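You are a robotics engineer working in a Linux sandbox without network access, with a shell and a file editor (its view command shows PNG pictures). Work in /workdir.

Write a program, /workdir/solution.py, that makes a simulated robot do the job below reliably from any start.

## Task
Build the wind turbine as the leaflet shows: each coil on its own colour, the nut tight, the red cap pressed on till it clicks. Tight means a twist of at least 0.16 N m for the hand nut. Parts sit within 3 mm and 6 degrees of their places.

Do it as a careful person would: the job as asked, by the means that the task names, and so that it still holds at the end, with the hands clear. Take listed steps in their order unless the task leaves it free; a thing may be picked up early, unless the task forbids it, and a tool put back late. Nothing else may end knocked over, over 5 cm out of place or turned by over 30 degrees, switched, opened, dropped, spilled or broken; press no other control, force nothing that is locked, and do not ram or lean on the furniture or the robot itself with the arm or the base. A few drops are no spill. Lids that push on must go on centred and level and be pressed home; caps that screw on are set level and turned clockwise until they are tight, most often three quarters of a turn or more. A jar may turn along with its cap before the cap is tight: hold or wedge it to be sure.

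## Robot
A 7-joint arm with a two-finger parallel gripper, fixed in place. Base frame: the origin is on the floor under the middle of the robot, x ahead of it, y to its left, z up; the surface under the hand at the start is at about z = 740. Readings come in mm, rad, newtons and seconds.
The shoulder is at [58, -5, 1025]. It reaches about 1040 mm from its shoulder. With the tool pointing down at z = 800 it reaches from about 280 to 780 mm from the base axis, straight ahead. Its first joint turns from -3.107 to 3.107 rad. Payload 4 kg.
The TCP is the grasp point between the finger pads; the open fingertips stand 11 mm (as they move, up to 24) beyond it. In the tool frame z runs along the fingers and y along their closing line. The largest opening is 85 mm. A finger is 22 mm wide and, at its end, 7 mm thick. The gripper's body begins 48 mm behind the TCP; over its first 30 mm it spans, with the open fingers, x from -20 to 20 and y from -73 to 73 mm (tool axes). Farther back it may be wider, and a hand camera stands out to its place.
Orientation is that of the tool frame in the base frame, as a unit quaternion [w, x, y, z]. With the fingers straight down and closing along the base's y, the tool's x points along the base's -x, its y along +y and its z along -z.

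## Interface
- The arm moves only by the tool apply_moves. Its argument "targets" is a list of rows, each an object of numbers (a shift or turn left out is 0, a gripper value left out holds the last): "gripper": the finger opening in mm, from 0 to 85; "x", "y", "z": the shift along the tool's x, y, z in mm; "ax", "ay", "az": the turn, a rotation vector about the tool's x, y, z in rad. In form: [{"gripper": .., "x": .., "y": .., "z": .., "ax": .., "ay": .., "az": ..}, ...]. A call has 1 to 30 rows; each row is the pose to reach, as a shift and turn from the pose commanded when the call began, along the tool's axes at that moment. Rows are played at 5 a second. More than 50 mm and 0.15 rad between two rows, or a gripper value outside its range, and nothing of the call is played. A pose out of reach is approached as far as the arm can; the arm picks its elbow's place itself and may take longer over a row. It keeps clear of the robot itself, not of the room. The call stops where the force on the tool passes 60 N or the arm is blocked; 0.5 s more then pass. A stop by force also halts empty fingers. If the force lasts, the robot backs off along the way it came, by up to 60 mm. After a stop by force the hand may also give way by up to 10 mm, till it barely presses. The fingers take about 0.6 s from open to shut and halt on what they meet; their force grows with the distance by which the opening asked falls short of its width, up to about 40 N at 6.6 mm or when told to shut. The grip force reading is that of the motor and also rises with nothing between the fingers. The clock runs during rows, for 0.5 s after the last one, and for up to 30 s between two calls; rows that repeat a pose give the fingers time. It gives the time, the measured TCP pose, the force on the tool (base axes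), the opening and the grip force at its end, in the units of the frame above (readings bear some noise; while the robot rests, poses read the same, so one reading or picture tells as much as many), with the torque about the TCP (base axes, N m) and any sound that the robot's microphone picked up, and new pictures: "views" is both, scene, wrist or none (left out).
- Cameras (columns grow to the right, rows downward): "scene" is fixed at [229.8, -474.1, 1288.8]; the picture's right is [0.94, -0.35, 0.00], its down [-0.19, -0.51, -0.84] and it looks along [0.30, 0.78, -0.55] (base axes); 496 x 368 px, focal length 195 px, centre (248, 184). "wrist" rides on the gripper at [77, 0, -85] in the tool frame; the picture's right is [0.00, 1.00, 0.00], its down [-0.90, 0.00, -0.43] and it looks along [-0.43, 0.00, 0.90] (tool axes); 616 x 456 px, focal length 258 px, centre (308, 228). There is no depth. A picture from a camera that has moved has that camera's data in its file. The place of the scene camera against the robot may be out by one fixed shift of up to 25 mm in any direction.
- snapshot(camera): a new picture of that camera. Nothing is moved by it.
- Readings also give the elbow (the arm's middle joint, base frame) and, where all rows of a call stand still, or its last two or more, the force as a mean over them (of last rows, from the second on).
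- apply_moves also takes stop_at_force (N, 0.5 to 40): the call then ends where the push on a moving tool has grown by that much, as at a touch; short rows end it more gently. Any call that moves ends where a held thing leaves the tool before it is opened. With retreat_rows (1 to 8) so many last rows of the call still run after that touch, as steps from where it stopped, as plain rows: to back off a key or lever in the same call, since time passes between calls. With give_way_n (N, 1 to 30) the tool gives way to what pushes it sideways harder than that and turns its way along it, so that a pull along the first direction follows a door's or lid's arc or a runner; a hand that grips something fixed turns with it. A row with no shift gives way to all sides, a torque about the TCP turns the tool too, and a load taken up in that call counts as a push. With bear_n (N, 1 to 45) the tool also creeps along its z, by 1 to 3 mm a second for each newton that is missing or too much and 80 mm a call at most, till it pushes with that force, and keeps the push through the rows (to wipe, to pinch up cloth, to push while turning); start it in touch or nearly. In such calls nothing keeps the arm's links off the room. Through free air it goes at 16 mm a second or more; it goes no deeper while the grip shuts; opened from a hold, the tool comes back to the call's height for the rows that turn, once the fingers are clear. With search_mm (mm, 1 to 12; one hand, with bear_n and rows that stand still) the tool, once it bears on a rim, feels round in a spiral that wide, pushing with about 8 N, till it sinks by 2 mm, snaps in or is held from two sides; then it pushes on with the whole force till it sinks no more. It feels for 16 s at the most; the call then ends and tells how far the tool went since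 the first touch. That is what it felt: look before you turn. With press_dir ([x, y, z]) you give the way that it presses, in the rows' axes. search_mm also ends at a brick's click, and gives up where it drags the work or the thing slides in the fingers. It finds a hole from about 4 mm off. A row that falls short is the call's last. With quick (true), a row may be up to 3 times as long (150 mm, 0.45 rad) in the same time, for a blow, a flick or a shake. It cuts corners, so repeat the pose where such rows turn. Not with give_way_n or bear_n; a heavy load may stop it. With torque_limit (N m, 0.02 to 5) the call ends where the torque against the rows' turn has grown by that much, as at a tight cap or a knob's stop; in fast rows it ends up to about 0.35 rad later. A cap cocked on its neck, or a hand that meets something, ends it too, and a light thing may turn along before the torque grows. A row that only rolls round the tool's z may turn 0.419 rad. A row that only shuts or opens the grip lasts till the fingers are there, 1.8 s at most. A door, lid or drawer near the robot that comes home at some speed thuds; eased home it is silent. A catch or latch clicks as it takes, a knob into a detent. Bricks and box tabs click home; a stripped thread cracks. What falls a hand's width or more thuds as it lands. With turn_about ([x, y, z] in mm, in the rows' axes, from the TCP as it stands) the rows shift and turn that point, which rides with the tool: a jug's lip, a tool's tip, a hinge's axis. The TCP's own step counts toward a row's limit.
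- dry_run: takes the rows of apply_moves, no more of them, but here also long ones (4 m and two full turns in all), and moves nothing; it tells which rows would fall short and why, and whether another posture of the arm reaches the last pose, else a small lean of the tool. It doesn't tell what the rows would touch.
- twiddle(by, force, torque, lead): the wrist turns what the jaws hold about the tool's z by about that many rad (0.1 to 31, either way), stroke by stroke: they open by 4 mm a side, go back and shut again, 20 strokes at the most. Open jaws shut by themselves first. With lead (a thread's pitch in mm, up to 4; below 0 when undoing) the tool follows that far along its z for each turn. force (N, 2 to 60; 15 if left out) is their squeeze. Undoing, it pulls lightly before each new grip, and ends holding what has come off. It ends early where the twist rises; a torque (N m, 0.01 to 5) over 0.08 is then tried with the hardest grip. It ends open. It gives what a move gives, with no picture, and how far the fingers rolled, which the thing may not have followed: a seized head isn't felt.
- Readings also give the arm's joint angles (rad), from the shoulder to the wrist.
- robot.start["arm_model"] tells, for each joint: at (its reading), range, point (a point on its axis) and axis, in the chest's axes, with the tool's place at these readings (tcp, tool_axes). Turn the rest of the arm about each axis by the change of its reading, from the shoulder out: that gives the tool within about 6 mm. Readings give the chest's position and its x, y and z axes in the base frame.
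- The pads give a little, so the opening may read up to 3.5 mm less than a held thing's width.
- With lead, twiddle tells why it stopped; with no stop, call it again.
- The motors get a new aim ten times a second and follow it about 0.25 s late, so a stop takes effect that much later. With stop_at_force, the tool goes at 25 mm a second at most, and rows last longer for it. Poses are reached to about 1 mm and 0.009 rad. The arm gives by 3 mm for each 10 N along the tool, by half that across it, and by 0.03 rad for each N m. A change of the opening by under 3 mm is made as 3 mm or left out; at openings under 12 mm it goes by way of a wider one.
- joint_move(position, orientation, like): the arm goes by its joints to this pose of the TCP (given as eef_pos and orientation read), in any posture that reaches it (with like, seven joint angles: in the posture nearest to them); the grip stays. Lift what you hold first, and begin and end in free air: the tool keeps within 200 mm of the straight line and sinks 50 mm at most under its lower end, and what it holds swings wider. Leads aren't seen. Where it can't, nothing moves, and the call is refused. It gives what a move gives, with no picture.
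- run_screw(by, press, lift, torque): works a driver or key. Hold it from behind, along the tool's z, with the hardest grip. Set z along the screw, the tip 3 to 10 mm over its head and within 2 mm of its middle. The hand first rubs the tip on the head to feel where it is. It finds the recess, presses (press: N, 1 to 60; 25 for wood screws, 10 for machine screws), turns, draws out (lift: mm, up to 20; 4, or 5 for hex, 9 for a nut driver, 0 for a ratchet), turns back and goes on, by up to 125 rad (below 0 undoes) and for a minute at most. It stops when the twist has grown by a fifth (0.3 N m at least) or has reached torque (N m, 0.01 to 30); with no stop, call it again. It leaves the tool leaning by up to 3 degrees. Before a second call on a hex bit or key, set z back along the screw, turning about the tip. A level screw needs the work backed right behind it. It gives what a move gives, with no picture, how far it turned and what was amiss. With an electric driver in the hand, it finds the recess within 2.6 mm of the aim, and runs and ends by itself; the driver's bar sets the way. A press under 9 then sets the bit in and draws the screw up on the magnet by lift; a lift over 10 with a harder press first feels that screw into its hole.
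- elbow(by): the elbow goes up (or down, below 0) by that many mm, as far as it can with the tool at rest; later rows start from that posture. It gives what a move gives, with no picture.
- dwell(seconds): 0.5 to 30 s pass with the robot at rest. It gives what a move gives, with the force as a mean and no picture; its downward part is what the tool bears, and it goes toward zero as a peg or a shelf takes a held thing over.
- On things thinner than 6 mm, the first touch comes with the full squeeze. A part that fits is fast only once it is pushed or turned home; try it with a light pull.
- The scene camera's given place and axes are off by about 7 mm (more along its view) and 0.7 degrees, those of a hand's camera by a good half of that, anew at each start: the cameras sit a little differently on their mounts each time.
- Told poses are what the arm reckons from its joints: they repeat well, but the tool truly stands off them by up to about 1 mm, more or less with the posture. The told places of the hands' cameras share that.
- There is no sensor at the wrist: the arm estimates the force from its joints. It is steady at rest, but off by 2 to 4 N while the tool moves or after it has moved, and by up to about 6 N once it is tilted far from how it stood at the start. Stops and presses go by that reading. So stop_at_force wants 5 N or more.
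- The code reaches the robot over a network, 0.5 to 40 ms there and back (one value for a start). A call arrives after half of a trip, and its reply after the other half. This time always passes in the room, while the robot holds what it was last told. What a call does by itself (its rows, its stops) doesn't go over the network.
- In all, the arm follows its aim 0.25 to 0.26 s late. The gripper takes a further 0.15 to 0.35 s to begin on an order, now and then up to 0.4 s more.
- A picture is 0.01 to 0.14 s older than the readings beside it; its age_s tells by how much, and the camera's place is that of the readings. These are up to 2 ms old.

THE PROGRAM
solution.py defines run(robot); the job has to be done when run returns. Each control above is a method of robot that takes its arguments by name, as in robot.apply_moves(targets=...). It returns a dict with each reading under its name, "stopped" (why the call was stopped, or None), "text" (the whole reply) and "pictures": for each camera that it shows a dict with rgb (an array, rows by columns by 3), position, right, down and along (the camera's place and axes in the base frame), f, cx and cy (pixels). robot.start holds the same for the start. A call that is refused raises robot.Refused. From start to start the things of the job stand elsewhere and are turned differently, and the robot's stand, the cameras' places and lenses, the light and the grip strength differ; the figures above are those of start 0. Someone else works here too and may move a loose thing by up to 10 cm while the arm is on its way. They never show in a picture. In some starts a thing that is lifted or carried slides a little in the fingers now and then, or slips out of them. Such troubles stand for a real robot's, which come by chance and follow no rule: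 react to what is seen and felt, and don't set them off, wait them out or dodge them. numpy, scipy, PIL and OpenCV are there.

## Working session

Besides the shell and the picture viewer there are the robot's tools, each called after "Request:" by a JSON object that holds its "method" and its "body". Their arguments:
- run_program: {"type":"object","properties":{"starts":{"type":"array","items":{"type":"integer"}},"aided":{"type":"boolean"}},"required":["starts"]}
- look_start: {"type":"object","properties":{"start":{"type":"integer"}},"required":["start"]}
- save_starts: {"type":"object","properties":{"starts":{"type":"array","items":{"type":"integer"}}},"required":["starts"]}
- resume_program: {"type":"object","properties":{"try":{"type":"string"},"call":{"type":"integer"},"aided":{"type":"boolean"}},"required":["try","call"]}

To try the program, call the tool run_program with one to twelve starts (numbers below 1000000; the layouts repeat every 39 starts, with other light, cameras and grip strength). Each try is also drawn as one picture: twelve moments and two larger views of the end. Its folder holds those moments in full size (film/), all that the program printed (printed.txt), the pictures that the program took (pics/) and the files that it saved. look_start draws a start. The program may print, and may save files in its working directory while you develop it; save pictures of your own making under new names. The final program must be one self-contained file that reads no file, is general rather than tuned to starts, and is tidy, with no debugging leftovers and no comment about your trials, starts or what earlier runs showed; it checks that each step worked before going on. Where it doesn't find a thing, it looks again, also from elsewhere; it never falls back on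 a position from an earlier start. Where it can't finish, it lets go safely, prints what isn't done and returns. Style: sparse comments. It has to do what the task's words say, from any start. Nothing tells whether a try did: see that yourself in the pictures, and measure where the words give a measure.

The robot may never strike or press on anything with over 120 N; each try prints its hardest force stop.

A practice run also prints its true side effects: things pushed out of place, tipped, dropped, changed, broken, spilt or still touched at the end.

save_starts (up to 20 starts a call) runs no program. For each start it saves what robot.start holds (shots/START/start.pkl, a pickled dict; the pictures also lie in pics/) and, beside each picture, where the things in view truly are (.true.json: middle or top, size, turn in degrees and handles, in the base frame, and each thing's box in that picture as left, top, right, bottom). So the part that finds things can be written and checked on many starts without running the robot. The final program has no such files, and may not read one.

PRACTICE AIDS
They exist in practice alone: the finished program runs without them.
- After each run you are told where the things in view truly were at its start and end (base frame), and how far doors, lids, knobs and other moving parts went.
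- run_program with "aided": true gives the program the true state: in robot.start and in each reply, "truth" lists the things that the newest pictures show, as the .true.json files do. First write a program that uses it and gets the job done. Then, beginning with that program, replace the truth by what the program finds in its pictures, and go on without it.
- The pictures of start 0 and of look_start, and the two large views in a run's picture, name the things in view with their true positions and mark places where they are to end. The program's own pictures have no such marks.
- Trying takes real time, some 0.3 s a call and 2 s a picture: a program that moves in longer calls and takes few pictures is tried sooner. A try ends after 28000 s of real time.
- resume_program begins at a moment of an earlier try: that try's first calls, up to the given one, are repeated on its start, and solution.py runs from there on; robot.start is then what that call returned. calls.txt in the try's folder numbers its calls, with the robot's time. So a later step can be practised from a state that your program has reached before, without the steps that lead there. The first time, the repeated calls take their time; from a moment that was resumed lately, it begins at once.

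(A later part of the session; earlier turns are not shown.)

```bash
cd /workdir && cat src/c3_stray.py src/d_arm.py src/f_scout.py
```

```text
# ---------------------------------------------------------------- finding a part that has fallen

def grid(*ticks):
    return np.array(list(itertools.product(*ticks)), float)


def resting(kind, tilts, turns=24):
    """Poses of a part at these tilts, with its middle over the origin and its lowest point level with that."""
    poses = []
    for tilt in tilts:
        pose = frame([0, 0, 0], rot([tilt * DEG, 0, 0])) @ frame(-UP * SHAPES[kind].height / 2)
        pose = raised(pose, -Thing(kind, pose).bottom)
        count = turns if abs(tilt) == 90 else 24 if tilt or kind == "scoop" else 1
        poses += [flat([0, 0, 0], k * 15 * DEG) @ pose for k in range(count)]
    return poses


def scan(views, kind, tilts, points, others, width):
    """For each resting pose, its best merit over the points and the pose at that point; the best come first."""
    centre, found = points.mean(0), []
    for pose in resting(kind, tilts, 24 if kind == "cap" else 12):
        score, count = agreement(views, SHAPES[kind], shifted(pose, centre), others, points - centre, width)
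        found.append((score.max() / (count + 30), shifted(pose, points[score.argmax()])))
    return sorted(found, key=lambda f: -f[0])


def suspects(chart, kind, things, bare, near):
    """Things on the table or on a plate that may be the part; first those that look it, and are near a point."""
    shape, found = SHAPES[kind], []
    tilts = (0, 90) if shape.radius < 20 else (0, 90, -90) if kind == "scoop" else (0, 7)
    ticks = np.arange(-30, 30, 2 if shape.radius < 20 else 3)
    plates = [t for t in things if t.shape.radius > 80]
    plates = [t for t in plates if not t.built] + [t for t in plates if t.built][-1:]
    tiles = [*(np.r_[CORNER + 30, chart.table] + 60 * grid(range(15), range(26), [0])),
             *(t.at + d for t in plates for d in grid((-60, 0, 60), (-60, 0, 60), [t.shape.thickness]))]
    for centre in tiles:
        points = centre + grid(ticks, ticks, [0])
        free = bare[tuple(((points[:, :2] - CORNER) / CELL).astype(int).clip(0, np.array(CELLS) - 1).T)]
        for t in things:
            if -30 < centre[2] - t.at[2] < (4 if t.shape.radius > 80 else t.shape.height - 11):
                free &= np.linalg.norm((points - t.middle)[:, :2], axis=1) > t.shape.radius
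        if free.any() and (views := chart.best_views(centre)):
            merit, pose = scan(views, kind, tilts, points[free], [t for t in things if t.built], 1.3)[0]
            found.append((merit - min(gap(centre, near) / 2500, 0.15), Thing(kind, pose)))
    ranked = [thing for _, thing in sorted(found, key=lambda f: -f[0])]
    return [t for k, t in enumerate(ranked[:20]) if all(gap(t.middle, u.middle) > shape.radius for u in ranked[:k])]


def settled(part, levels):
    """The pose of a part if it stood or lay flat on the nearest of some levels."""
    tilt, middle = tilt_of(part.pose), part.middle
    line = unit(np.cross(UP, part.pose[:3, 2]))
    pose = frame(middle, rot(line * -wrap(tilt, np.pi / 2))) @ frame(-middle) @ part.pose
    bottom = Thing(part.kind, pose).bottom
    return raised(pose, min(levels - bottom, key=abs))


def fit_stray(views, guess, others, table):
    """Fits a part that may lie, lean or stand on something, near a guess."""
    kind, shape, fits = guess.kind, guess.shape, []
    tilts = {"scoop": (0, 20, -20, 75, -75, 90, -90), "cap": (0, 25, 65, 90, 135, 170)}.get(
        kind, (0, 25, 45, 65, 90) if shape.radius < 20 else (0, 5, 10))
    points = np.r_[guess.middle[:2], guess.bottom] + grid(range(-10, 11, 2), range(-10, 11, 2), range(-8, 17, 4))
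    for pose in [guess.pose] + [pose for _, pose in scan(views, kind, tilts, points, others, 2.2)[:5]]:
        for reaches in ((5, 3.5), (2.5, 1.5)):
            if kind.endswith("disc"):
                pose = search(views, shape, pose, others, 0, 60 * DEG, axes=pose[:3, :3])
            fit = refine(views, shape, pose, others, (5, 5, 5, 0.3, 0.3, 0.3), reaches, pose[:3, :3])
            pose = fit.pose
        fits.append(fit)
    free = max(fits, key=lambda f: f.quality - (Thing(kind, f.pose).bottom < table - 3))
    levels = np.array([table] + [t.at[2] + t.shape.thickness for t in others
                                 if t.shape.radius > 80 and gap(t.at, guess.middle) < 95])
    fit = better(refine(views, shape, settled(Thing(kind, free.pose), levels), others), free)
    log("   stray", kind, "free", round(free.quality, 2), Thing(kind, free.pose).middle, round(tilt_of(free.pose) / DEG), "->", round(fit.quality, 2), Thing(kind, fit.pose).middle, round(tilt_of(fit.pose) / DEG), fit.count)  #dbg
    return fit._replace(pose=find_pegs(views, kind, fit.pose))
# ---------------------------------------------------------------- moving

GIVE = 0.3  # mm per newton along the tool


class Arm:
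    """Moves the tool to poses in the base frame and keeps track of the commanded one."""

    def __init__(self, robot):
        self.robot, self.bias, self.heard = robot, np.eye(4), ""
        self.note(robot.start)
        self.aim = self.pose.copy()

    def note(self, reply):
        w, x, y, z = reply["orientation"]
        self.reply, self.opening = reply, reply["grip_width"]
        self.force = np.array(reply["ft_force"])
        self.heard += str(reply.get("heard") or "")
        if reply.get("heard"):  #dbg
            log("HEARD", reply["heard"])  #dbg
        self.pose = frame(reply["eef_pos"] + self.bias[:3, 3],
                          self.bias[:3, :3] @ Rotation.from_quat([x, y, z, w]).as_matrix())

    def settle(self, reply, aim=None):
        self.note(reply)
        short = bool(reply["stopped"]) or "out of reach" in reply["text"]
        if short:  #dbg
            log("SHORT", reply["stopped"] or reply["text"][-200:].replace("\n", " | "))  #dbg
        if aim is None or short:
            self.aim = self.pose.copy()
        else:
            # The arm lands with some scatter round what was commanded, so small errors count only a little.
            error = np.r_[(self.pose - aim)[:3, 3], rotvec(self.pose[:3, :3] @ aim[:3, :3].T)]
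            share = 1.0 if np.linalg.norm(error[:3]) > 2.5 else 0.15
            self.aim = nudged(aim, error * share * (np.linalg.norm(self.force) < 4.5))
        return not short

    def play(self, poses, opening=None, **options):
        """Runs through the poses, a row each; tells whether the last was reached."""
        for start in range(0, len(poses), 30):
            chunk, rows = poses[start:start + 30], []
            for pose in chunk:
                step = inv(self.aim) @ pose
                values = np.r_[step[:3, 3], rotvec(step[:3, :3])]
                rows.append(dict(zip(("x", "y", "z", "ax", "ay", "az"), values.tolist())))
                if opening is not None:
                    rows[-1]["gripper"] = float(opening)
            if not self.settle(self.robot.apply_moves(targets=rows, **options), chunk[-1]):
                return False
        return True

    def line(self, goal, step=25.0, rest=0, **options):
        return self.play(steps(self.aim, goal, step, 0.12) + [goal] * rest, **options)

    def rise(self, by, **options):
        return self.line(raised(self.aim, by), **options)

    def grip(self, opening):
        self.play([self.aim] * 3, max(opening, 0))

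    def bear(self, force, **options):
        """Presses straight down with a force, then eases off."""
        down = (-self.aim[2, :3]).tolist()
        self.settle(self.robot.apply_moves(targets=[{}] * 6, bear_n=force, press_dir=down, **options))
        log("   bear", force, options, self.pose[:3, 3], self.force, self.reply["text"].split("chest axes")[1][55:].replace("\n", " | "))  #dbg
        rest, self.aim = self.aim, raised(self.aim, -GIVE * max(self.force[2], 0))
        self.line(rest)

    def roll(self, by, opening, sink=0.0, **options):
        """Sets the grip, then turns about the tool's z; tells how far, and whether all the way."""
        start, before = raised(self.aim, -sink), to_state(self.aim)[3]
        n = int(abs(by) / 0.41) + 1
        done = self.play([self.aim] + [start @ flat([0, 0, 0], by * k / n) for k in range(not sink, n + 1)],
                         opening, **options)
        log("   roll", round(by, 2), done, round(before - to_state(self.pose)[3], 2), self.pose[:3, 3], self.force, self.reply["wrist_torque"], self.opening)  #dbg
        return before - to_state(self.pose)[3], done

    def elbow_up(self, goal):
        """Goes to a pose by the joints, in the posture that the planning assumes."""
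        x, y, z, w = Rotation.from_matrix(goal[:3, :3]).as_quat().tolist()
        like = posture(goal[:3, 3], goal[:3, :3])[0].tolist()
        self.settle(self.robot.joint_move(position=goal[:3, 3].tolist(), orientation=[w, x, y, z], like=like))

    def mind_elbow(self, in_free_air):
        if in_free_air and abs(wrap(self.reply["joint angles"][2])) > 0.5 and gap(self.aim[:3, 3], SHOULDER) > 380:
            with suppress(self.robot.Refused):
                self.elbow_up(self.aim)
        if self.reply["elbow"][2] < posture(self.aim[:3, 3], self.aim[:3, :3])[2][2] - 14:
            self.note(self.robot.elbow(by=200))

    def picture(self):
        self.note(self.robot.apply_moves(targets=[{}], views="wrist"))
        return self.reply["pictures"]["wrist"]

    def adopt(self, tool):
        """Learns the readings' offset from a picture's data, which do not have it."""
        log("   pic", pose_error(tool, self.aim), "q", np.round(self.reply["joint angles"], 1), "F", self.force)  #dbg
        error = 0.3 * np.r_[(tool - self.pose)[:3, 3], rotvec(tool[:3, :3] @ self.pose[:3, :3].T)]
        self.bias, self.aim, self.pose = nudged(self.bias, error), nudged(self.aim, error), tool.copy()
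# ---------------------------------------------------------------- getting about and looking

TABLE = 740.0
# Rounds of pictures over the table: the hand's x values and y values.
OVERVIEWS = (((366, 586), (-300, -50, 200, 450)), ((358, 620), (-380, -150, 80, 310, 520)),
             ((374, 520, 660), (-330, -110, 110, 330, 500)))


class Scout:
    """Keeps the bench's picture of the table true."""

    def __init__(self, robot):
        self.arm, self.bench = Arm(robot), Bench(TABLE)
        self.mount, self.gains = np.zeros(6), np.ones(3)
        self.held = self.in_hand = self.target = None
        self.calibrated, self.stale, self.doubted, self.rounds = False, True, [], 0

    def spheres(self, opening=None):
        """The hand and what it holds."""
        spheres = hand_spheres(round(max(opening or 0, self.arm.opening)))
        if self.held:
            hull = self.held.shape.spheres()
            spheres = np.vstack([spheres, np.c_[carry(self.in_hand, hull[:, :3]), hull[:, 3]]])
        return spheres

    def travel(self, goal, opening=None):
        spheres = self.spheres(opening)
        self.arm.mind_elbow(lowest(self.arm.aim[None], spheres)[0] > self.bench.table + SHAFT_TOP + 20)
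        poses = self.bench.route(self.arm.aim, goal, spheres, self.bench.besides(self.held))
        poses = [row for a, b in zip([self.arm.aim] + poses, poses) for row in steps(a, b, 48, 0.145)]
        log("travel", len(poses), "rows to", to_state(goal) / [1, DEG, 1, DEG, DEG])  #dbg
        if not self.arm.play(poses, opening):
            raise Trouble(self.arm.reply["stopped"] or "the arm fell short on its way")

    def back_off(self):
        """Goes straight up as far as is free, since things may no longer be where they were."""
        poses = np.array([raised(self.arm.aim, d) for d in range(0, 300, 15)])
        clear = self.bench.clearance(poses, self.spheres(), self.bench.besides(self.held))
        free = (clear >= min(clear[0], 1)) & (posture(poses[:, :3, 3], poses[:, :3, :3])[1] > 0.05)
        count = np.cumprod(free & (poses[:, 2, 3] < self.bench.table + 300)).sum()
        if count > 1:
            self.arm.line(poses[count - 1], 5, stop_at_force=15)

    def picture(self):
        picture = self.arm.picture()
        view = View(picture, self.arm.opening, self.mount, self.gains)
        self.arm.adopt(view.tool)
        if self.held:
            self.held.pose = view.tool @ self.in_hand
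        keep(self, view, picture)  #dbg
        return view

    def look(self):
        """Takes a picture, and notes if something in it is no longer where it was."""
        view, bench = self.picture(), self.bench
        for thing in bench.loose() + [bench.plate()]:
            if thing is self.held or gap(thing.at, view.eye) > 300 or any(gap(thing.at, p) < 5 for p in self.doubted):
                continue
            match = view.match(thing.shape, thing.pose, bench.besides(thing), 3)
            if match.visible >= 25 and match.weight.sum() < 0.25 * match.visible:
                log("DOUBT", thing.kind, thing.at, match.visible, match.weight.sum())  #dbg
                self.doubted.append(thing.at)
                self.stale = True
        return view

    def overview(self):
        columns, rows = OVERVIEWS[self.rounds % len(OVERVIEWS)]
        self.rounds += 1
        views = []
        for k, x in enumerate(columns):
            for y in rows[::-1] if k % 2 else rows:
                tool = frame([x, y, self.bench.table + 300], attitude(0, -25 * DEG))
                if self.bench.clearance(tool[None], hand_spheres(85), self.bench.things)[0] > 12:
                    self.travel(tool, 85)
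                    views.append(self.picture())
        return views

    def from_above(self):
        """A picture of the stack, taken clear over the shaft."""
        self.travel(frame(self.bench.things[0].at + [-70, 0, 300], attitude(0, -22 * DEG)), 85)
        return self.picture()

    def viewpoint(self, points, yaw, lean, top):
        """A free pose with the given attitude that shows the points from near by, below a line in the picture."""
        centre, ticks = points.mean(0), np.arange(-200, 201, 25)
        places = np.array([(x, y, z) for x in ticks for y in ticks for z in (105, 135, 170)]) + centre
        tools = np.tile(frame(centre, attitude(yaw + azimuth(centre), lean)), (len(places), 1, 1))
        tools[:, :3, 3] = places
        lenses = tools @ LENS
        local = (points - lenses[:, None, :3, 3]) @ lenses[:, :3, :3]
        u, v = np.moveaxis(local[..., :2] / local[..., 2:].clip(1), -1, 0)
        score = ((abs(u) < 1.05) & (v > -top) & (v < 0.15)).mean(1) - np.linalg.norm(local, axis=-1).mean(1) / 400
        best = tools[np.argsort(-score)[:150]]
        free = self.bench.clearance(best, hand_spheres(85), self.bench.things) > 22
        free &= lowest(best, hand_spheres(85)) > self.bench.table + CRUISE
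        free &= posture(best[:, :3, 3], best[:, :3, :3])[1] > 0.12
        return best[free][0] if free.any() else None

    def close_views(self, points, attitudes, top=0.8):
        for yaw, lean in attitudes:
            tool = self.viewpoint(points, yaw * DEG, lean * DEG, top)
            if tool is not None:
                self.travel(tool, 85)
                yield self.picture()

    def unfold(self):
        arm = self.arm
        arm.rise(TABLE + 340 - arm.aim[2, 3])
        arm.line(frame(SHOULDER + polar(370, azimuth(arm.aim[:3, 3]), 85), arm.aim[:3, :3]))
        arm.elbow_up(frame([400, -200, TABLE + 360], attitude(0, 0)))

    def learn_camera(self, views):
        """Finds the base, and from its coloured seats how the camera sits and how high the table is."""
        bench = self.bench
        gains = white_balance(views, TABLE)
        self.gains = self.gains * gains
        for view in views:
            view.tint(gains)
        chart = Chart(views, TABLE)
        bench.things = chart.find({"base": 1}, [], least=0.2)
        if not bench.things:
            raise Trouble("the base was not found")
        base = bench.things[0]
        base.built = True
        near = chart.best_views(base.at, 5) + [self.from_above()]
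        self.adjust(views + near, near, 0.0)
        chart = Chart(views, TABLE)
        bench.things += chart.find({k: 1 for k in KIT if k.endswith("disc")}, bench.things)
        bench.set_clutter(*chart.clutter(bench.things))
        if chart.stub_behind(base):
            base.pose = base.pose @ flat([0, 0, 0], np.pi)
        for view in self.close_views(carry(base.pose, polar(75, np.arange(12) * 30 * DEG, BASE_TOP)),
                                     ((0, -25), (90, 0), (140, 30), (150, 0), (-90, 0), (-140, 30))):
            near.append(view)
            if refine([view], base.shape, search([view], base.shape, base.pose, (), 14, step=2)).quality < 0.3:
                raise Trouble("the base has been moved")
        self.adjust(views + near, near, 1.0)
        bench.table, self.calibrated = base.at[2], True

    def adjust(self, views, near, height_freedom):
        base = self.bench.things[0]
        mount, base.pose, quality = calibrate(near, base.pose, self.mount, height_freedom)
        log("calibrated", mount, base.at, yaw_of(base.pose) / DEG, quality, len(near))  #dbg
        if quality < 0.6:
            raise Trouble("the pictures of the base do not agree")
        self.mount = mount
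        for view in views:
            view.remount(mount)

    def survey(self):
        """Looks over the whole table and lists the loose parts afresh; what has moved gets a closer look."""
        bench, views = self.bench, self.overview()
        known = bench.besides(self.target) if self.calibrated else None
        if self.calibrated:
            self.find_stack(views)
        else:
            self.learn_camera(views)
        stack = bench.stack()
        chart = Chart(views, bench.table, stack[1:])
        bench.things = stack + chart.find(bench.missing(stack), stack)
        bench.set_clutter(*chart.clutter(bench.things))
        for part in bench.loose() if known else ():
            if not any(t.kind == part.kind and np.linalg.norm(t.at - part.at) < 5 for t in known):
                bench.things.remove(part)
                self.inspect(part)
        log("SURVEY missing", {k: n for k, n in bench.missing(bench.things).items() if n})  #dbg
        for t in bench.loose():  #dbg
            log("   found", t.kind, t.at, round(yaw_of(t.pose) / DEG, 1), round(getattr(t, "merit", 0), 2))  #dbg
        return chart

    def find_stack(self, views):
        plate = self.bench.plate()
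        near = Chart(views, plate.at[2]).best_views(plate.at)
        found = self.track(near) or self.track(near, 8, 1.5) or self.track(near, 110, 2.5)
        if not (found and self.track([self.from_above()], 3)):
            raise Trouble("the base was not found again")

    def inspect(self, guess):
        """Looks from all round at what may be a part, and lists it if it is one."""
        bench, points = self.bench, guess.middle + polar(min(guess.shape.radius, 25), np.arange(6) * 60 * DEG)
        bench.things.append(guess)
        views = list(self.close_views(points, ((135, 15), (70, 5), (0, -25), (-70, 5), (-135, 15)), 0.3))
        bench.things.remove(guess)
        fit = fit_stray(views, guess, bench.things, bench.table)
        part = Thing(guess.kind, fit.pose)
        if fit.quality > 0.5 and all(np.linalg.norm(t.middle - part.middle) > 10 for t in bench.things):
            bench.things.append(part)

    def hunt(self, chart, near):
        """Looks for the parts that are neither built in nor standing on the table."""
        bench = self.bench
        for kind in filter(bench.missing(bench.things).get, KIT):
            for guess in suspects(chart, kind, bench.things, bench.ever_bare, near)[:5]:
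                log("SUSPECT", kind, guess.middle, round(tilt_of(guess.pose) / DEG))  #dbg
                if bench.missing(bench.things)[kind]:
                    self.inspect(guess)

    def track(self, views, span=0, step=1.0):
        """Updates where the stack stands, from its top plate; false if the views show that it is not there."""
        plate = self.bench.plate()
        others, guess = self.bench.besides(plate), plate.pose
        if span:
            guess = search(views, plate.shape, guess, others if span < 20 else (), span, 10 * DEG, step)
        fit = refine(views, plate.shape, guess, others if span < 20 else (), (2, 2, 1, 0, 0, 0.05))
        log("   track", plate.kind, pose_error(fit.pose, plate.pose), round(fit.quality, 2), fit.count)  #dbg
        if fit.quality > 0.45 and fit.count >= 25:
            self.bench.move_stack(fit.pose @ inv(plate.pose))
        return fit.quality > 0.45 or fit.count < 12 and not span

    def watch_stack(self):
        """Looks at the stack from where the hand is, since the arm's small errors change with its posture."""
        view = self.look()
        if not (self.track([view]) or self.track([view], 8)):
            raise Trouble("the base has been moved")
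        return view

    def sight(self, part, views, span):
        """Updates where a loose part stands."""
        if self.stale:
            raise Trouble("something has been moved")
        others = self.bench.besides(part)
        guess = search(views, part.shape, part.pose, others, span, 4 * DEG * bool(part.shape.period or part.slant))
        fit = refine(views, part.shape, guess, others, reaches=(2, 1.5))
        log("   sight", part.kind, pose_error(fit.pose, part.pose), round(fit.quality, 2), fit.count)  #dbg
        if fit.count < 15:
            return
        if fit.quality < (0.45 if part.slant < 0.3 else 0.3):
            raise Trouble(f"the {part.kind} is not where it was")
        part.pose = fit.pose

    def seated(self, seat, views, part=None):
        """Whether the pictures show a part in its seat."""
        fit = refine(views, SHAPES[seat.kind], seat.pose, self.bench.besides(part), (2, 2, 1, 0, 0, 0.05))
        log("   placed", seat.kind, pose_error(fit.pose, seat.pose), round(fit.quality, 2), fit.count)  #dbg
        return fit.quality > 0.35 and np.linalg.norm(fit.pose[:3, 3] - seat.pose[:3, 3]) < 2.8
```

```bash
cd /workdir && cat src/e_plan.py
```

```text
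# ---------------------------------------------------------------- planning

FAR, CRUISE, SHAFT_REACH = 30.0, 82.0, 645.0
LEANS = {"scoop": (0, 18, -18), "nut": (0,), "cap": (0,), "bush": (0, 35),
         **{c + " coil": (0, 18, -18, 35, -35) for c in COLOURS}}
ANY_LEAN = (0, -18, 35, -35, -48, -60)
Grasp = namedtuple("Grasp", "hold width opening cost")
Plan = namedtuple("Plan", "part grasp tool seat")
Pull = namedtuple("Pull", "tool shift")


class Seat(namedtuple("Seat", "kind parent offset")):
    """A place for a part: on a built part or, without a parent, on the table."""

    @property
    def pose(self):
        return self.parent.pose @ self.offset if self.parent else self.offset

    @property
    def on_shaft(self):
        return bool(self.parent) and gap(self.offset[:3, 3], (0, 0)) < 1


def pinch(at, yaw, lean, height, width, past=None):
    """The tool pose whose pads close on the upright line through a point, their lowest corner at a height."""
    R, side = attitude(yaw, lean), 1 if lean >= 0 else -1
    offset = 11 - 7.5 * min(abs(lean) / (35 * DEG), 1.3) if past is None else 22 * np.cos(lean) - past
    return frame(at + polar(side * offset, yaw, height) - R @ [side * 11, 0, tip_length(width)], R)


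def grasps(kind, leans=None):
    """The ways to hold a part, in its own frame and leaving out symmetric twins."""
    shape, found = SHAPES[kind], []
    for lean in np.array(leans or LEANS.get(kind, (35,))) * DEG:
        if kind == "scoop":
            for a, flip in itertools.product(np.arange(54, 127, 12) * DEG, (-1, 1)):
                hold = pinch(polar(SCOOP_ARC - 1.3, a), a + flip * np.pi / 2, lean, 36, 7)
                found.append(Grasp(hold, 6 + 5 * abs(np.sin(lean)), 22, 25 * abs(lean) + 3 * abs(a - np.pi / 2)))
        elif kind.endswith("disc"):
            # The pads have to come down between the inner pegs.
            ways = [(a, 0, 0) for a in range(0, 120, 15)] if shape.pegs is None else \
                [(0, 0, 0), (-6, 0, 2), (6, 0, 2), (60, -1.3, 0)]
            for turn, shift, cost in ways if abs(lean) > 30 * DEG else ():
                yaw = turn * DEG + (shape.pegs or 0)
                hold = pinch(polar(shift, yaw), yaw + np.pi * (lean < 0), lean, shape.thickness + 5.5, 26)
                found.append(Grasp(hold, 26, 40, cost + 12 * abs(lean)))
        else:
            width = 2 * shape.radius
            found.append(Grasp(pinch(np.zeros(3), 0.0, lean, 2.5, width), width, width + 14, 12 * abs(lean)))
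    return found


def side_grasps(kind):
    """The ways to hold a part that lies on its side, with the pads just clear of what it lies on."""
    radius = SHAPES[kind].radius
    width, height, past, yaws = (66.6, 28, 4.6, (-90, 90)) if kind == "scoop" else \
        (2 * radius, 1.5, min(radius - 1.8, 12), (0,))
    return [Grasp(pinch(np.zeros(3), yaw * DEG, side * lean * DEG, height, width, past), width, width + 15,
                  abs(lean - 55) / 8) for lean in (55, 45, 65, 35, 75, 90) for side in (1, -1) for yaw in yaws]


def twins(shape, pose):
    """The poses in which a part looks the same; of a round part, one has its y level."""
    if not shape.period:
        pose = pose @ flat([0, 0, 0], np.arctan2(pose[2, 1], pose[2, 0]))
    poses = [pose]
    if tilt_of(pose) > FALLEN and shape.fallen is not shape:
        poses.append(pose @ frame(UP * shape.height, rot([np.pi, 0, 0])))
    return np.array([p @ flat([0, 0, 0], a) for p in poses for a in np.arange(0, 6.28, shape.period or 10 * DEG)])


def backed(poses):
    """Tool poses drawn back along the fingers till these are clear of the shaft."""
    return poses @ frame([0, 0, -70 if np.max(abs(heading(poses)[1])) > 0.3 else -42])


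def lowest(poses, spheres):
    return (poses[:, 2, 3, None] + poses[:, 2, :3] @ spheres[:, :3].T - spheres[:, 3]).min(1)


def cylinder_gaps(points, cylinders):
    side = np.linalg.norm(points[:, None, :2] - cylinders[:, :2], axis=-1) - cylinders[:, 2]
    above = np.maximum(points[:, 2:] - cylinders[:, 4], cylinders[:, 3] - points[:, 2:])
    return (np.hypot(side.clip(0), above.clip(0)) + np.maximum(side, above).clip(None, 0)).min(1)


def to_state(T):
    """A tool pose as radius, azimuth, height, yaw from the azimuth and lean."""
    p, (yaw, lean) = T[..., :3, 3], heading(T)
    radius = np.linalg.norm((p - SHOULDER)[..., :2], axis=-1)
    return np.stack([radius, azimuth(p), p[..., 2], wrap(yaw - azimuth(p)), lean], -1)


def to_poses(states):
    radius, az, z, yaw, lean = states.T
    poses = np.tile(np.eye(4), (len(states), 1, 1))
    poses[:, :3, 3], poses[:, :3, :3] = polar(radius, az, z) + [SHOULDER[0], 0, 0], attitude(yaw + az, lean)
    return poses


def rows_between(a, b):
    radius, az, z, yaw, lean = np.moveaxis(b - a, -1, 0)
    length = np.sqrt(radius ** 2 + z ** 2 + (np.maximum(a[..., 0], b[..., 0]) * az) ** 2)
    return np.maximum(length / 36, np.hypot(az + yaw, lean) / 0.125)


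def between(a, b, density=1):
    n = int(rows_between(a, b) * density) + 1
    return a + (b - a) * (np.arange(1, n + 1) / n)[:, None]


def connect(start, goal, advance, table):
    """Grows a tree of free moves from either state till they meet; advance tells how far a move gets."""
    rng, trees = np.random.default_rng(0), ([[start]], [[goal]])
    low, high = np.minimum(start, goal), np.maximum(start, goal)
    low = [340, low[1] - 0.3, table + 110, low[3] - 0.4, -0.4]
    high = [700, high[1] + 0.3, table + 380, high[3] + 0.4, 0.6]

    def grow(tree, target):
        branch = tree[rows_between(np.array([b[-1] for b in tree]), target).argmin()]
        tip = advance(branch[-1], target)
        if tip is not branch[-1]:
            tree.append(branch := branch + [tip])
        return branch

    for k in range(2500):
        tree, other = trees[k % 2], trees[1 - k % 2]
        if k < 6:
            target = tree[0][0] + [0, 0, 60 * (k // 2), 0, 0]
        elif rng.random() < 0.5:
            target = rng.uniform(low, high)
        else:
            target = tree[rng.integers(len(tree))][-1] + rng.normal(0, [50, 0.1, 40, 0.2, 0.12])
        branch = grow(tree, target)
        meeting = grow(other, branch[-1])
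        if meeting[-1] is branch[-1]:
            return (branch + meeting[-2::-1])[::-1 if k % 2 else 1]
    raise Trouble("there is no free way for the arm")


def shorten(path, advance):
    """Cuts a path's corners where the way is free; each corner costs a pause."""
    def cost(p):
        return sum(rows_between(a, b) + 3 for a, b in zip(p, p[1:]))

    rng, tried = np.random.default_rng(0), set()
    for _ in range(90):
        if len(path) < 3:
            break
        i, j = np.sort(rng.choice(len(path) - 1, 2, replace=False))
        s, t = rng.uniform(-1, 1, 2).clip(0)
        a, b = path[i] + s * (path[i + 1] - path[i]), path[j + 1] + t * (path[j] - path[j + 1])
        trial = path[:i + 1] + [a] * int(s > 0) + [b] * int(t > 0) + path[j + 1:]
        if cost(trial) < cost(path) - 1 and (*a, *b) not in tried:
            tried.add((*a, *b))
            path = trial if advance(a, b) is b else path
    return path


class Bench:
    """What stands on the table, and the ways round it."""

    def __init__(self, table):
        self.table, self.things, self.ever_bare = table, [], np.zeros(CELLS, bool)
        self.set_clutter(np.zeros((0, 3)), self.ever_bare)

    def set_clutter(self, tops, bare):
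        columns = [tops[tops[:, 2] - d > self.table] - UP * d for d in range(0, 270, 30)]
        self.clutter, self.bare = cKDTree(np.vstack(columns + [[0, 0, 0]])), bare
        self.ever_bare |= bare

    def loose(self, kind=None):
        return [t for t in self.things if not t.built and kind in (None, t.kind)]

    def stack(self):
        return [t for t in self.things if t.built]

    def plate(self):
        """The topmost of the base and the built discs."""
        return [t for t in self.stack() if t.shape.radius > 80][-1]

    def besides(self, *things):
        return [t for t in self.things if t not in things]

    @staticmethod
    def missing(things):
        return {kind: n - sum(t.kind == kind for t in things) for kind, n in KIT.items()}

    def add_to_stack(self, part):
        part.built = True
        self.things = self.besides(part) + [part]

    def move_stack(self, change):
        for thing in self.stack():
            thing.pose = change @ thing.pose

    def open_seats(self):
        """The seats that the leaflet's current step still has to fill."""
        stack, plate = self.stack(), self.plate()
        base, missing = stack[0], self.missing(stack)

        def vacant(seats):
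            return [s for s in seats if not any(
                t.kind == s.kind and np.linalg.norm(t.at - s.pose[:3, 3]) < 10 for t in stack)]

        for colour in COLOURS:
            if missing[colour + " coil"]:
                return vacant([Seat(colour + " coil", base, flat(seat_offset(k)))
                               for k in range(6) if COLOURS[k % 3] == colour])
        if missing["bearing"] == 2:
            return [Seat("bearing", base, flat(UP * 28))]
        if plate is base:
            return [Seat("magnet disc", base, flat(UP * 40, -90 * DEG))]
        if missing["cover disc"]:
            pegs, top = plate.shape.pegs, plate.shape.thickness
            scoops = vacant([Seat("scoop", plate, flat(polar(49, a + pegs, top), a + pegs)) for a in THIRDS])
            above = "pegged disc" if missing["pegged disc"] else "cover disc"
            return scoops or [Seat(above, plate, flat(UP * (top + SCOOP_HEIGHT), pegs))]
        return [Seat(kind, plate, flat(UP * height))
                for kind, height in (("bearing", 23), ("bush", 35), ("nut", 47), ("cap", 63)) if missing[kind]][:1]

    def clearance(self, poses, spheres, things):
        """The least gap round the arm at each pose; far below 0 where the pose is out of reach."""
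        p, R = poses[:, :3, 3], poses[:, :3, :3]
        _, room, elbow, wrist = posture(p, R)
        ok, result = room >= -0.03, np.full(len(poses), -99.0)
        if not ok.any():
            return result
        forearm = wrist[:, None] + (elbow - wrist)[:, None] * np.linspace(0.15, 1, 6)[:, None]
        centres = np.concatenate([p[:, None] + spheres[:, :3] @ R.transpose(0, 2, 1), forearm], 1)[ok]
        radii = np.broadcast_to(np.r_[spheres[:, 3], [52] * 6], centres.shape[:2])
        low = centres[..., 2] - radii
        gaps = np.minimum(low - self.table + np.where(radii < 8, 14, 0), FAR)
        for thing in things:
            radius, height, slant = thing.shape.radius, thing.shape.height, thing.slant
            near = low < thing.at[2] + height + slant * radius + FAR
            near &= np.linalg.norm(centres[..., :2] - thing.at[:2], axis=-1) - radii < radius + slant * height + FAR
            if near.any():
                gaps[near] = np.minimum(gaps[near], cylinder_gaps(centres[near], thing.cylinders()) - radii[near])
        distance = self.clutter.query(centres, distance_upper_bound=90)[0]
        result[ok] = np.minimum(gaps, distance - radii - 6).min(1)
        return result

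    def worst(self, stages, spheres, things):
        """The least clearance over several stages, each an array with a pose for every option."""
        level = abs(stages[0][:, 2, 1]) < 0.36
        least = FAR * (level & (lowest(stages[0], spheres) > self.table - 0.5))
        for poses in stages:
            alive = least > 0
            if alive.any():
                least[alive] = np.minimum(least[alive], self.clearance(poses[alive], spheres, things))
        return least

    def route(self, start, goal, spheres, things):
        """Tool poses, a row each, that lead from start to goal clear of everything and above the parts."""
        ends = np.array([start, goal])
        slack, floors = np.minimum(self.clearance(ends, spheres, things) - 1, 5), lowest(ends, spheres) - 1

        def free(poses):
            away = np.linalg.norm(poses[:, None, :2, 3] - ends[:, :2, 3], axis=-1)
            ok = lowest(poses, spheres) >= np.minimum((floors + away).min(1), self.table + CRUISE - 6)
            ok &= posture(poses[:, :3, 3], poses[:, :3, :3])[1] > -0.02
            return ok & (self.clearance(poses, spheres, things) >= np.minimum((slack + 0.25 * away).min(1), 16))

        def advance(a, b):
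            states = between(a, b, 3)
            for k in range(0, len(states), 12):
                ok = free(to_poses(states[k:k + 12]))
                if not ok.all():
                    return states[k + ok.argmin() - 1] if k + ok.argmin() else a
            return b

        path = shorten(connect(*to_state(ends), advance, self.table), advance)
        rows = [s for a, b in zip(path, path[1:]) for s in [*between(a, b), b, b]]
        return list(to_poses(np.array(rows))[:-3]) + [goal]

    def rate(self, stages, opening, things):
        """A cost for each option: low with room to spare, infinite without."""
        clear = self.worst(stages, hand_spheres(opening), things)
        room = np.min([posture(poses[:, :3, 3], poses[:, :3, :3])[1] for poses in stages], 0)
        cost = 30 / (1 + clear.clip(0, 14)) + 14 * (0.45 - room).clip(0) + 20 * abs(stages[0][:, 2, 1])
        return np.where((clear > 1) & (room > 0), cost, np.inf)

    def rate_picks(self, tools, grasp, things):
        arrival = to_poses(to_state(raised(tools, CRUISE)))
        return self.rate([tools, arrival] + [raised(tools, d) for d in (15, 35, 58)], grasp.opening, things)

    def hemmed_in(self, kind, pose):
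        """Whether the finished turbine would keep the hand from a part that stands there."""
        base = self.things[0]
        tower = [base] + [Thing("cover disc", raised(base.pose, z)) for z in range(40, 174, 19)]
        return gap(pose[:3, 3], base.at) < 330 and not any(
            (self.rate_picks(twins(SHAPES[kind], pose) @ g.hold, g, tower) < 16).any() for g in grasps(kind, ANY_LEAN))

    def entry_height(self, seat):
        """How far over its seat a part has to be to come in from the side."""
        return self.things[0].at[2] + SHAFT_TOP + 10 - seat.pose[2, 3] if seat.on_shaft else 24.0

    def rate_places(self, seats, hold, grasp, part):
        """The seats in all their equivalent turns, the tool's pose at each, and their costs."""
        seats = [seat._replace(offset=o) for seat in seats for o in twins(SHAPES[seat.kind], seat.offset)]
        tools, height = np.array([seat.pose @ hold for seat in seats]), self.entry_height(seats[0])
        stages = [raised(tools, d) for d in np.linspace(0, height, 2 + int(height / 40))]
        if seats[0].on_shaft:
            others = [t for t in self.loose() if t is not part]
            return seats, tools, self.rate(stages + [backed(tools)], grasp.opening, others)
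        return seats, tools, self.rate(stages + [raised(tools, 50)], grasp.width + 8, self.besides(part))

    def plan(self, parts, seats, ways=None):
        """The part, grasp and seat that leave the most room, with a short way between them; or None."""
        best, least = None, np.inf
        for grasp, part in itertools.product(sorted(ways or grasps(seats[0].kind), key=lambda g: g.cost), parts):
            if grasp.cost > least:
                break
            tools = twins(part.shape, part.pose) @ grasp.hold
            pick_costs = grasp.cost + self.rate_picks(tools, grasp, self.besides(part))
            if pick_costs.min() < least:
                places, ends, costs = self.rate_places(seats, grasp.hold, grasp, part)
                costs = costs + pick_costs[:, None] + 0.06 * rows_between(to_state(tools)[:, None], to_state(ends))
                i, j = np.unravel_index(costs.argmin(), costs.shape)
                if costs[i, j] < least:
                    best, least = Plan(part, grasp, tools[i], places[j]), costs[i, j]
        log("plan", seats[0].kind, len(ways or ()), round(least, 1), best and [round(heading(T)[1] / DEG) for T in (best.tool, best.seat.pose @ best.grasp.hold)])  #dbg
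        return best

    def plan_move(self, part, seats):
        """A plan that takes a part to one of some seats on the table, with any grasp."""
        fallen = tilt_of(part.pose) > FALLEN and part.shape.radius < 80
        ways = (side_grasps(part.kind) if fallen else []) + grasps(part.kind, ANY_LEAN)
        return self.plan([part], seats, ways) if seats else None

    def free_seats(self, part):
        """Places on the bare table within easy reach, the roomiest first."""
        edge = distance_transform_edt(self.bare)[::8, ::8].ravel() * CELL
        spots = CORNER + 8 * CELL * np.argwhere(np.ones_like(self.bare[::8, ::8]))
        room, reach = edge - 10, np.linalg.norm(spots - SHOULDER[:2], axis=1)
        for thing in self.besides(part):
            room = np.minimum(room, np.linalg.norm(spots - thing.at[:2], axis=1) - thing.shape.radius)
        room -= part.shape.radius
        merit = np.minimum(room, 60) - 0.4 * (abs(reach - 520) - 90).clip(0)
        merit -= 0.02 * np.linalg.norm(spots - part.at[:2], axis=1)
        merit[room < 12] = -np.inf
        best = []
        while len(best) < 8 and np.isfinite(merit.max()):
            best.append(spots[merit.argmax()])
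            merit[np.linalg.norm(spots - best[-1], axis=1) < 60] = -np.inf
        return [Seat(part.kind, None, flat(np.r_[spot, self.table], a))
                for spot in best for a in np.arange(0, part.shape.period or 0.1, 30 * DEG)]

    def plan_handover(self, parts, seats):
        """A plan that sets one of the parts down where it can be taken with a grasp that suits a seat."""
        for part in sorted(parts, key=lambda t: gap(t.at, SHOULDER)):
            fitting = [g for g in grasps(part.kind) if np.isfinite(self.rate_places(seats, g.hold, g, part)[2]).any()]
            spots = self.free_seats(part)
            if not (fitting and spots):
                continue
            poses = np.array([twins(part.shape, spot.pose) for spot in spots]).reshape(-1, 4, 4)
            costs = np.min([g.cost + self.rate_picks(poses @ g.hold, g, self.besides(part)) for g in fitting], 0)
            costs = costs.reshape(len(spots), -1).min(1)
            good = [spot for spot, cost in zip(spots, costs) if cost < costs.min() + 3]
            if plan := self.plan_move(part, good):
                return plan
        return None

    def plan_clearing(self, points):
        """A plan that takes the loose part nearest to the points out of the way."""
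        def distance(p):
            return min(gap(p, point) for point in points)

        for part in sorted(self.loose(), key=lambda t: distance(t.at) - t.shape.radius)[:5]:
            spots = [s for s in self.free_seats(part) if distance(s.pose[:3, 3]) > distance(part.at) + 60]
            if distance(part.at) > 1 and (plan := self.plan_move(part, spots)):
                return plan
        return None

    def plan_ahead(self, seats):
        """A plan that uses or moves a part while the stack is still low enough to get at it; or None."""
        for part in self.loose() if len(self.stack()) > 7 else ():
            if self.hemmed_in(part.kind, part.pose):
                spots = [s for s in self.free_seats(part) if not self.hemmed_in(s.kind, s.pose)]
                plan = self.plan([part], seats) if part.kind == seats[0].kind else None
                if plan := plan or self.plan_move(part, spots):
                    return plan
        return None

    def plan_rescue(self, part):
        """A plan that stands a fallen part up on the table or, failing that, lays it where this can be done."""
        seats = self.free_seats(part)
        plan = self.plan_move(part, seats)
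        if plan or not seats or tilt_of(part.pose) < FALLEN or part.shape.radius > 80:
            return plan
        lying = np.array([shifted(pose, seat.pose[:3, 3]) for seat in seats if not yaw_of(seat.pose)
                          for pose in resting(part.kind, (90, -90))])
        costs = np.min([self.rate_picks(lying @ flat([0, 0, 0], np.pi / 2 * (part.kind != "scoop")) @ g.hold, g,
                                        self.besides(part)) for g in side_grasps(part.kind) if g.cost < 1], 0)
        return self.plan_move(part, [Seat(part.kind, None, pose) for pose in lying[costs < costs.min() + 1]])

    def plan_pull(self):
        """A grip on the shaft and a free shift that bring it within the upright hand's reach; or None."""
        base, loose = self.things[0], self.loose()
        tools = np.array([pinch(base.at, yaw, 35 * DEG, 36, 10) for yaw in np.arange(0, 6.28, 10 * DEG)])
        for length, side in itertools.product(range(10, 160, 5), (0, 15, -15, 30, -30, 45, -45)):
            shift = -polar(length, azimuth(base.at) + side * DEG)
            if gap(base.at + shift, SHOULDER) > SHAFT_REACH - 10 or any(
                    gap(base.at + shift * k, t.at) < 93 + t.shape.radius for t in loose for k in (0.5, 1)):
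                continue
            ends = np.array([shifted(tool, shift) for tool in tools])
            costs = self.rate([tools, ends, backed(tools), backed(ends)], 30, loose)
            if np.isfinite(costs.min()):
                return Pull(tools[costs.argmin()], shift)
        return None

    def next_plan(self, seats):
        """A plan that fills one of the seats, or does what is needed first."""
        kind, base = seats[0].kind, self.things[0]
        for part in self.loose():
            if (part.slant > 0.02 or part.at[2] > self.table + 3) and (plan := self.plan_rescue(part)):
                return plan
        parts = self.loose(kind)
        if not parts:
            raise Trouble(f"no {kind} was found")
        if gap(base.at, SHOULDER) > SHAFT_REACH and len(self.stack()) <= 7:
            plan = self.plan_pull() or (self.plan(parts, seats) if kind != "bearing" else None) \
                or self.plan_clearing([base.at - polar(90, azimuth(base.at))])
        else:
            plan = self.plan_ahead(seats) or self.plan(parts, seats)
        plan = plan or self.plan_handover(parts, seats) \
            or self.plan_clearing([t.at for t in parts] + [seat.pose[:3, 3] for seat in seats])
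        if plan is None:
            raise Trouble(f"there is no way to bring a {kind} to its place")
        return plan
```

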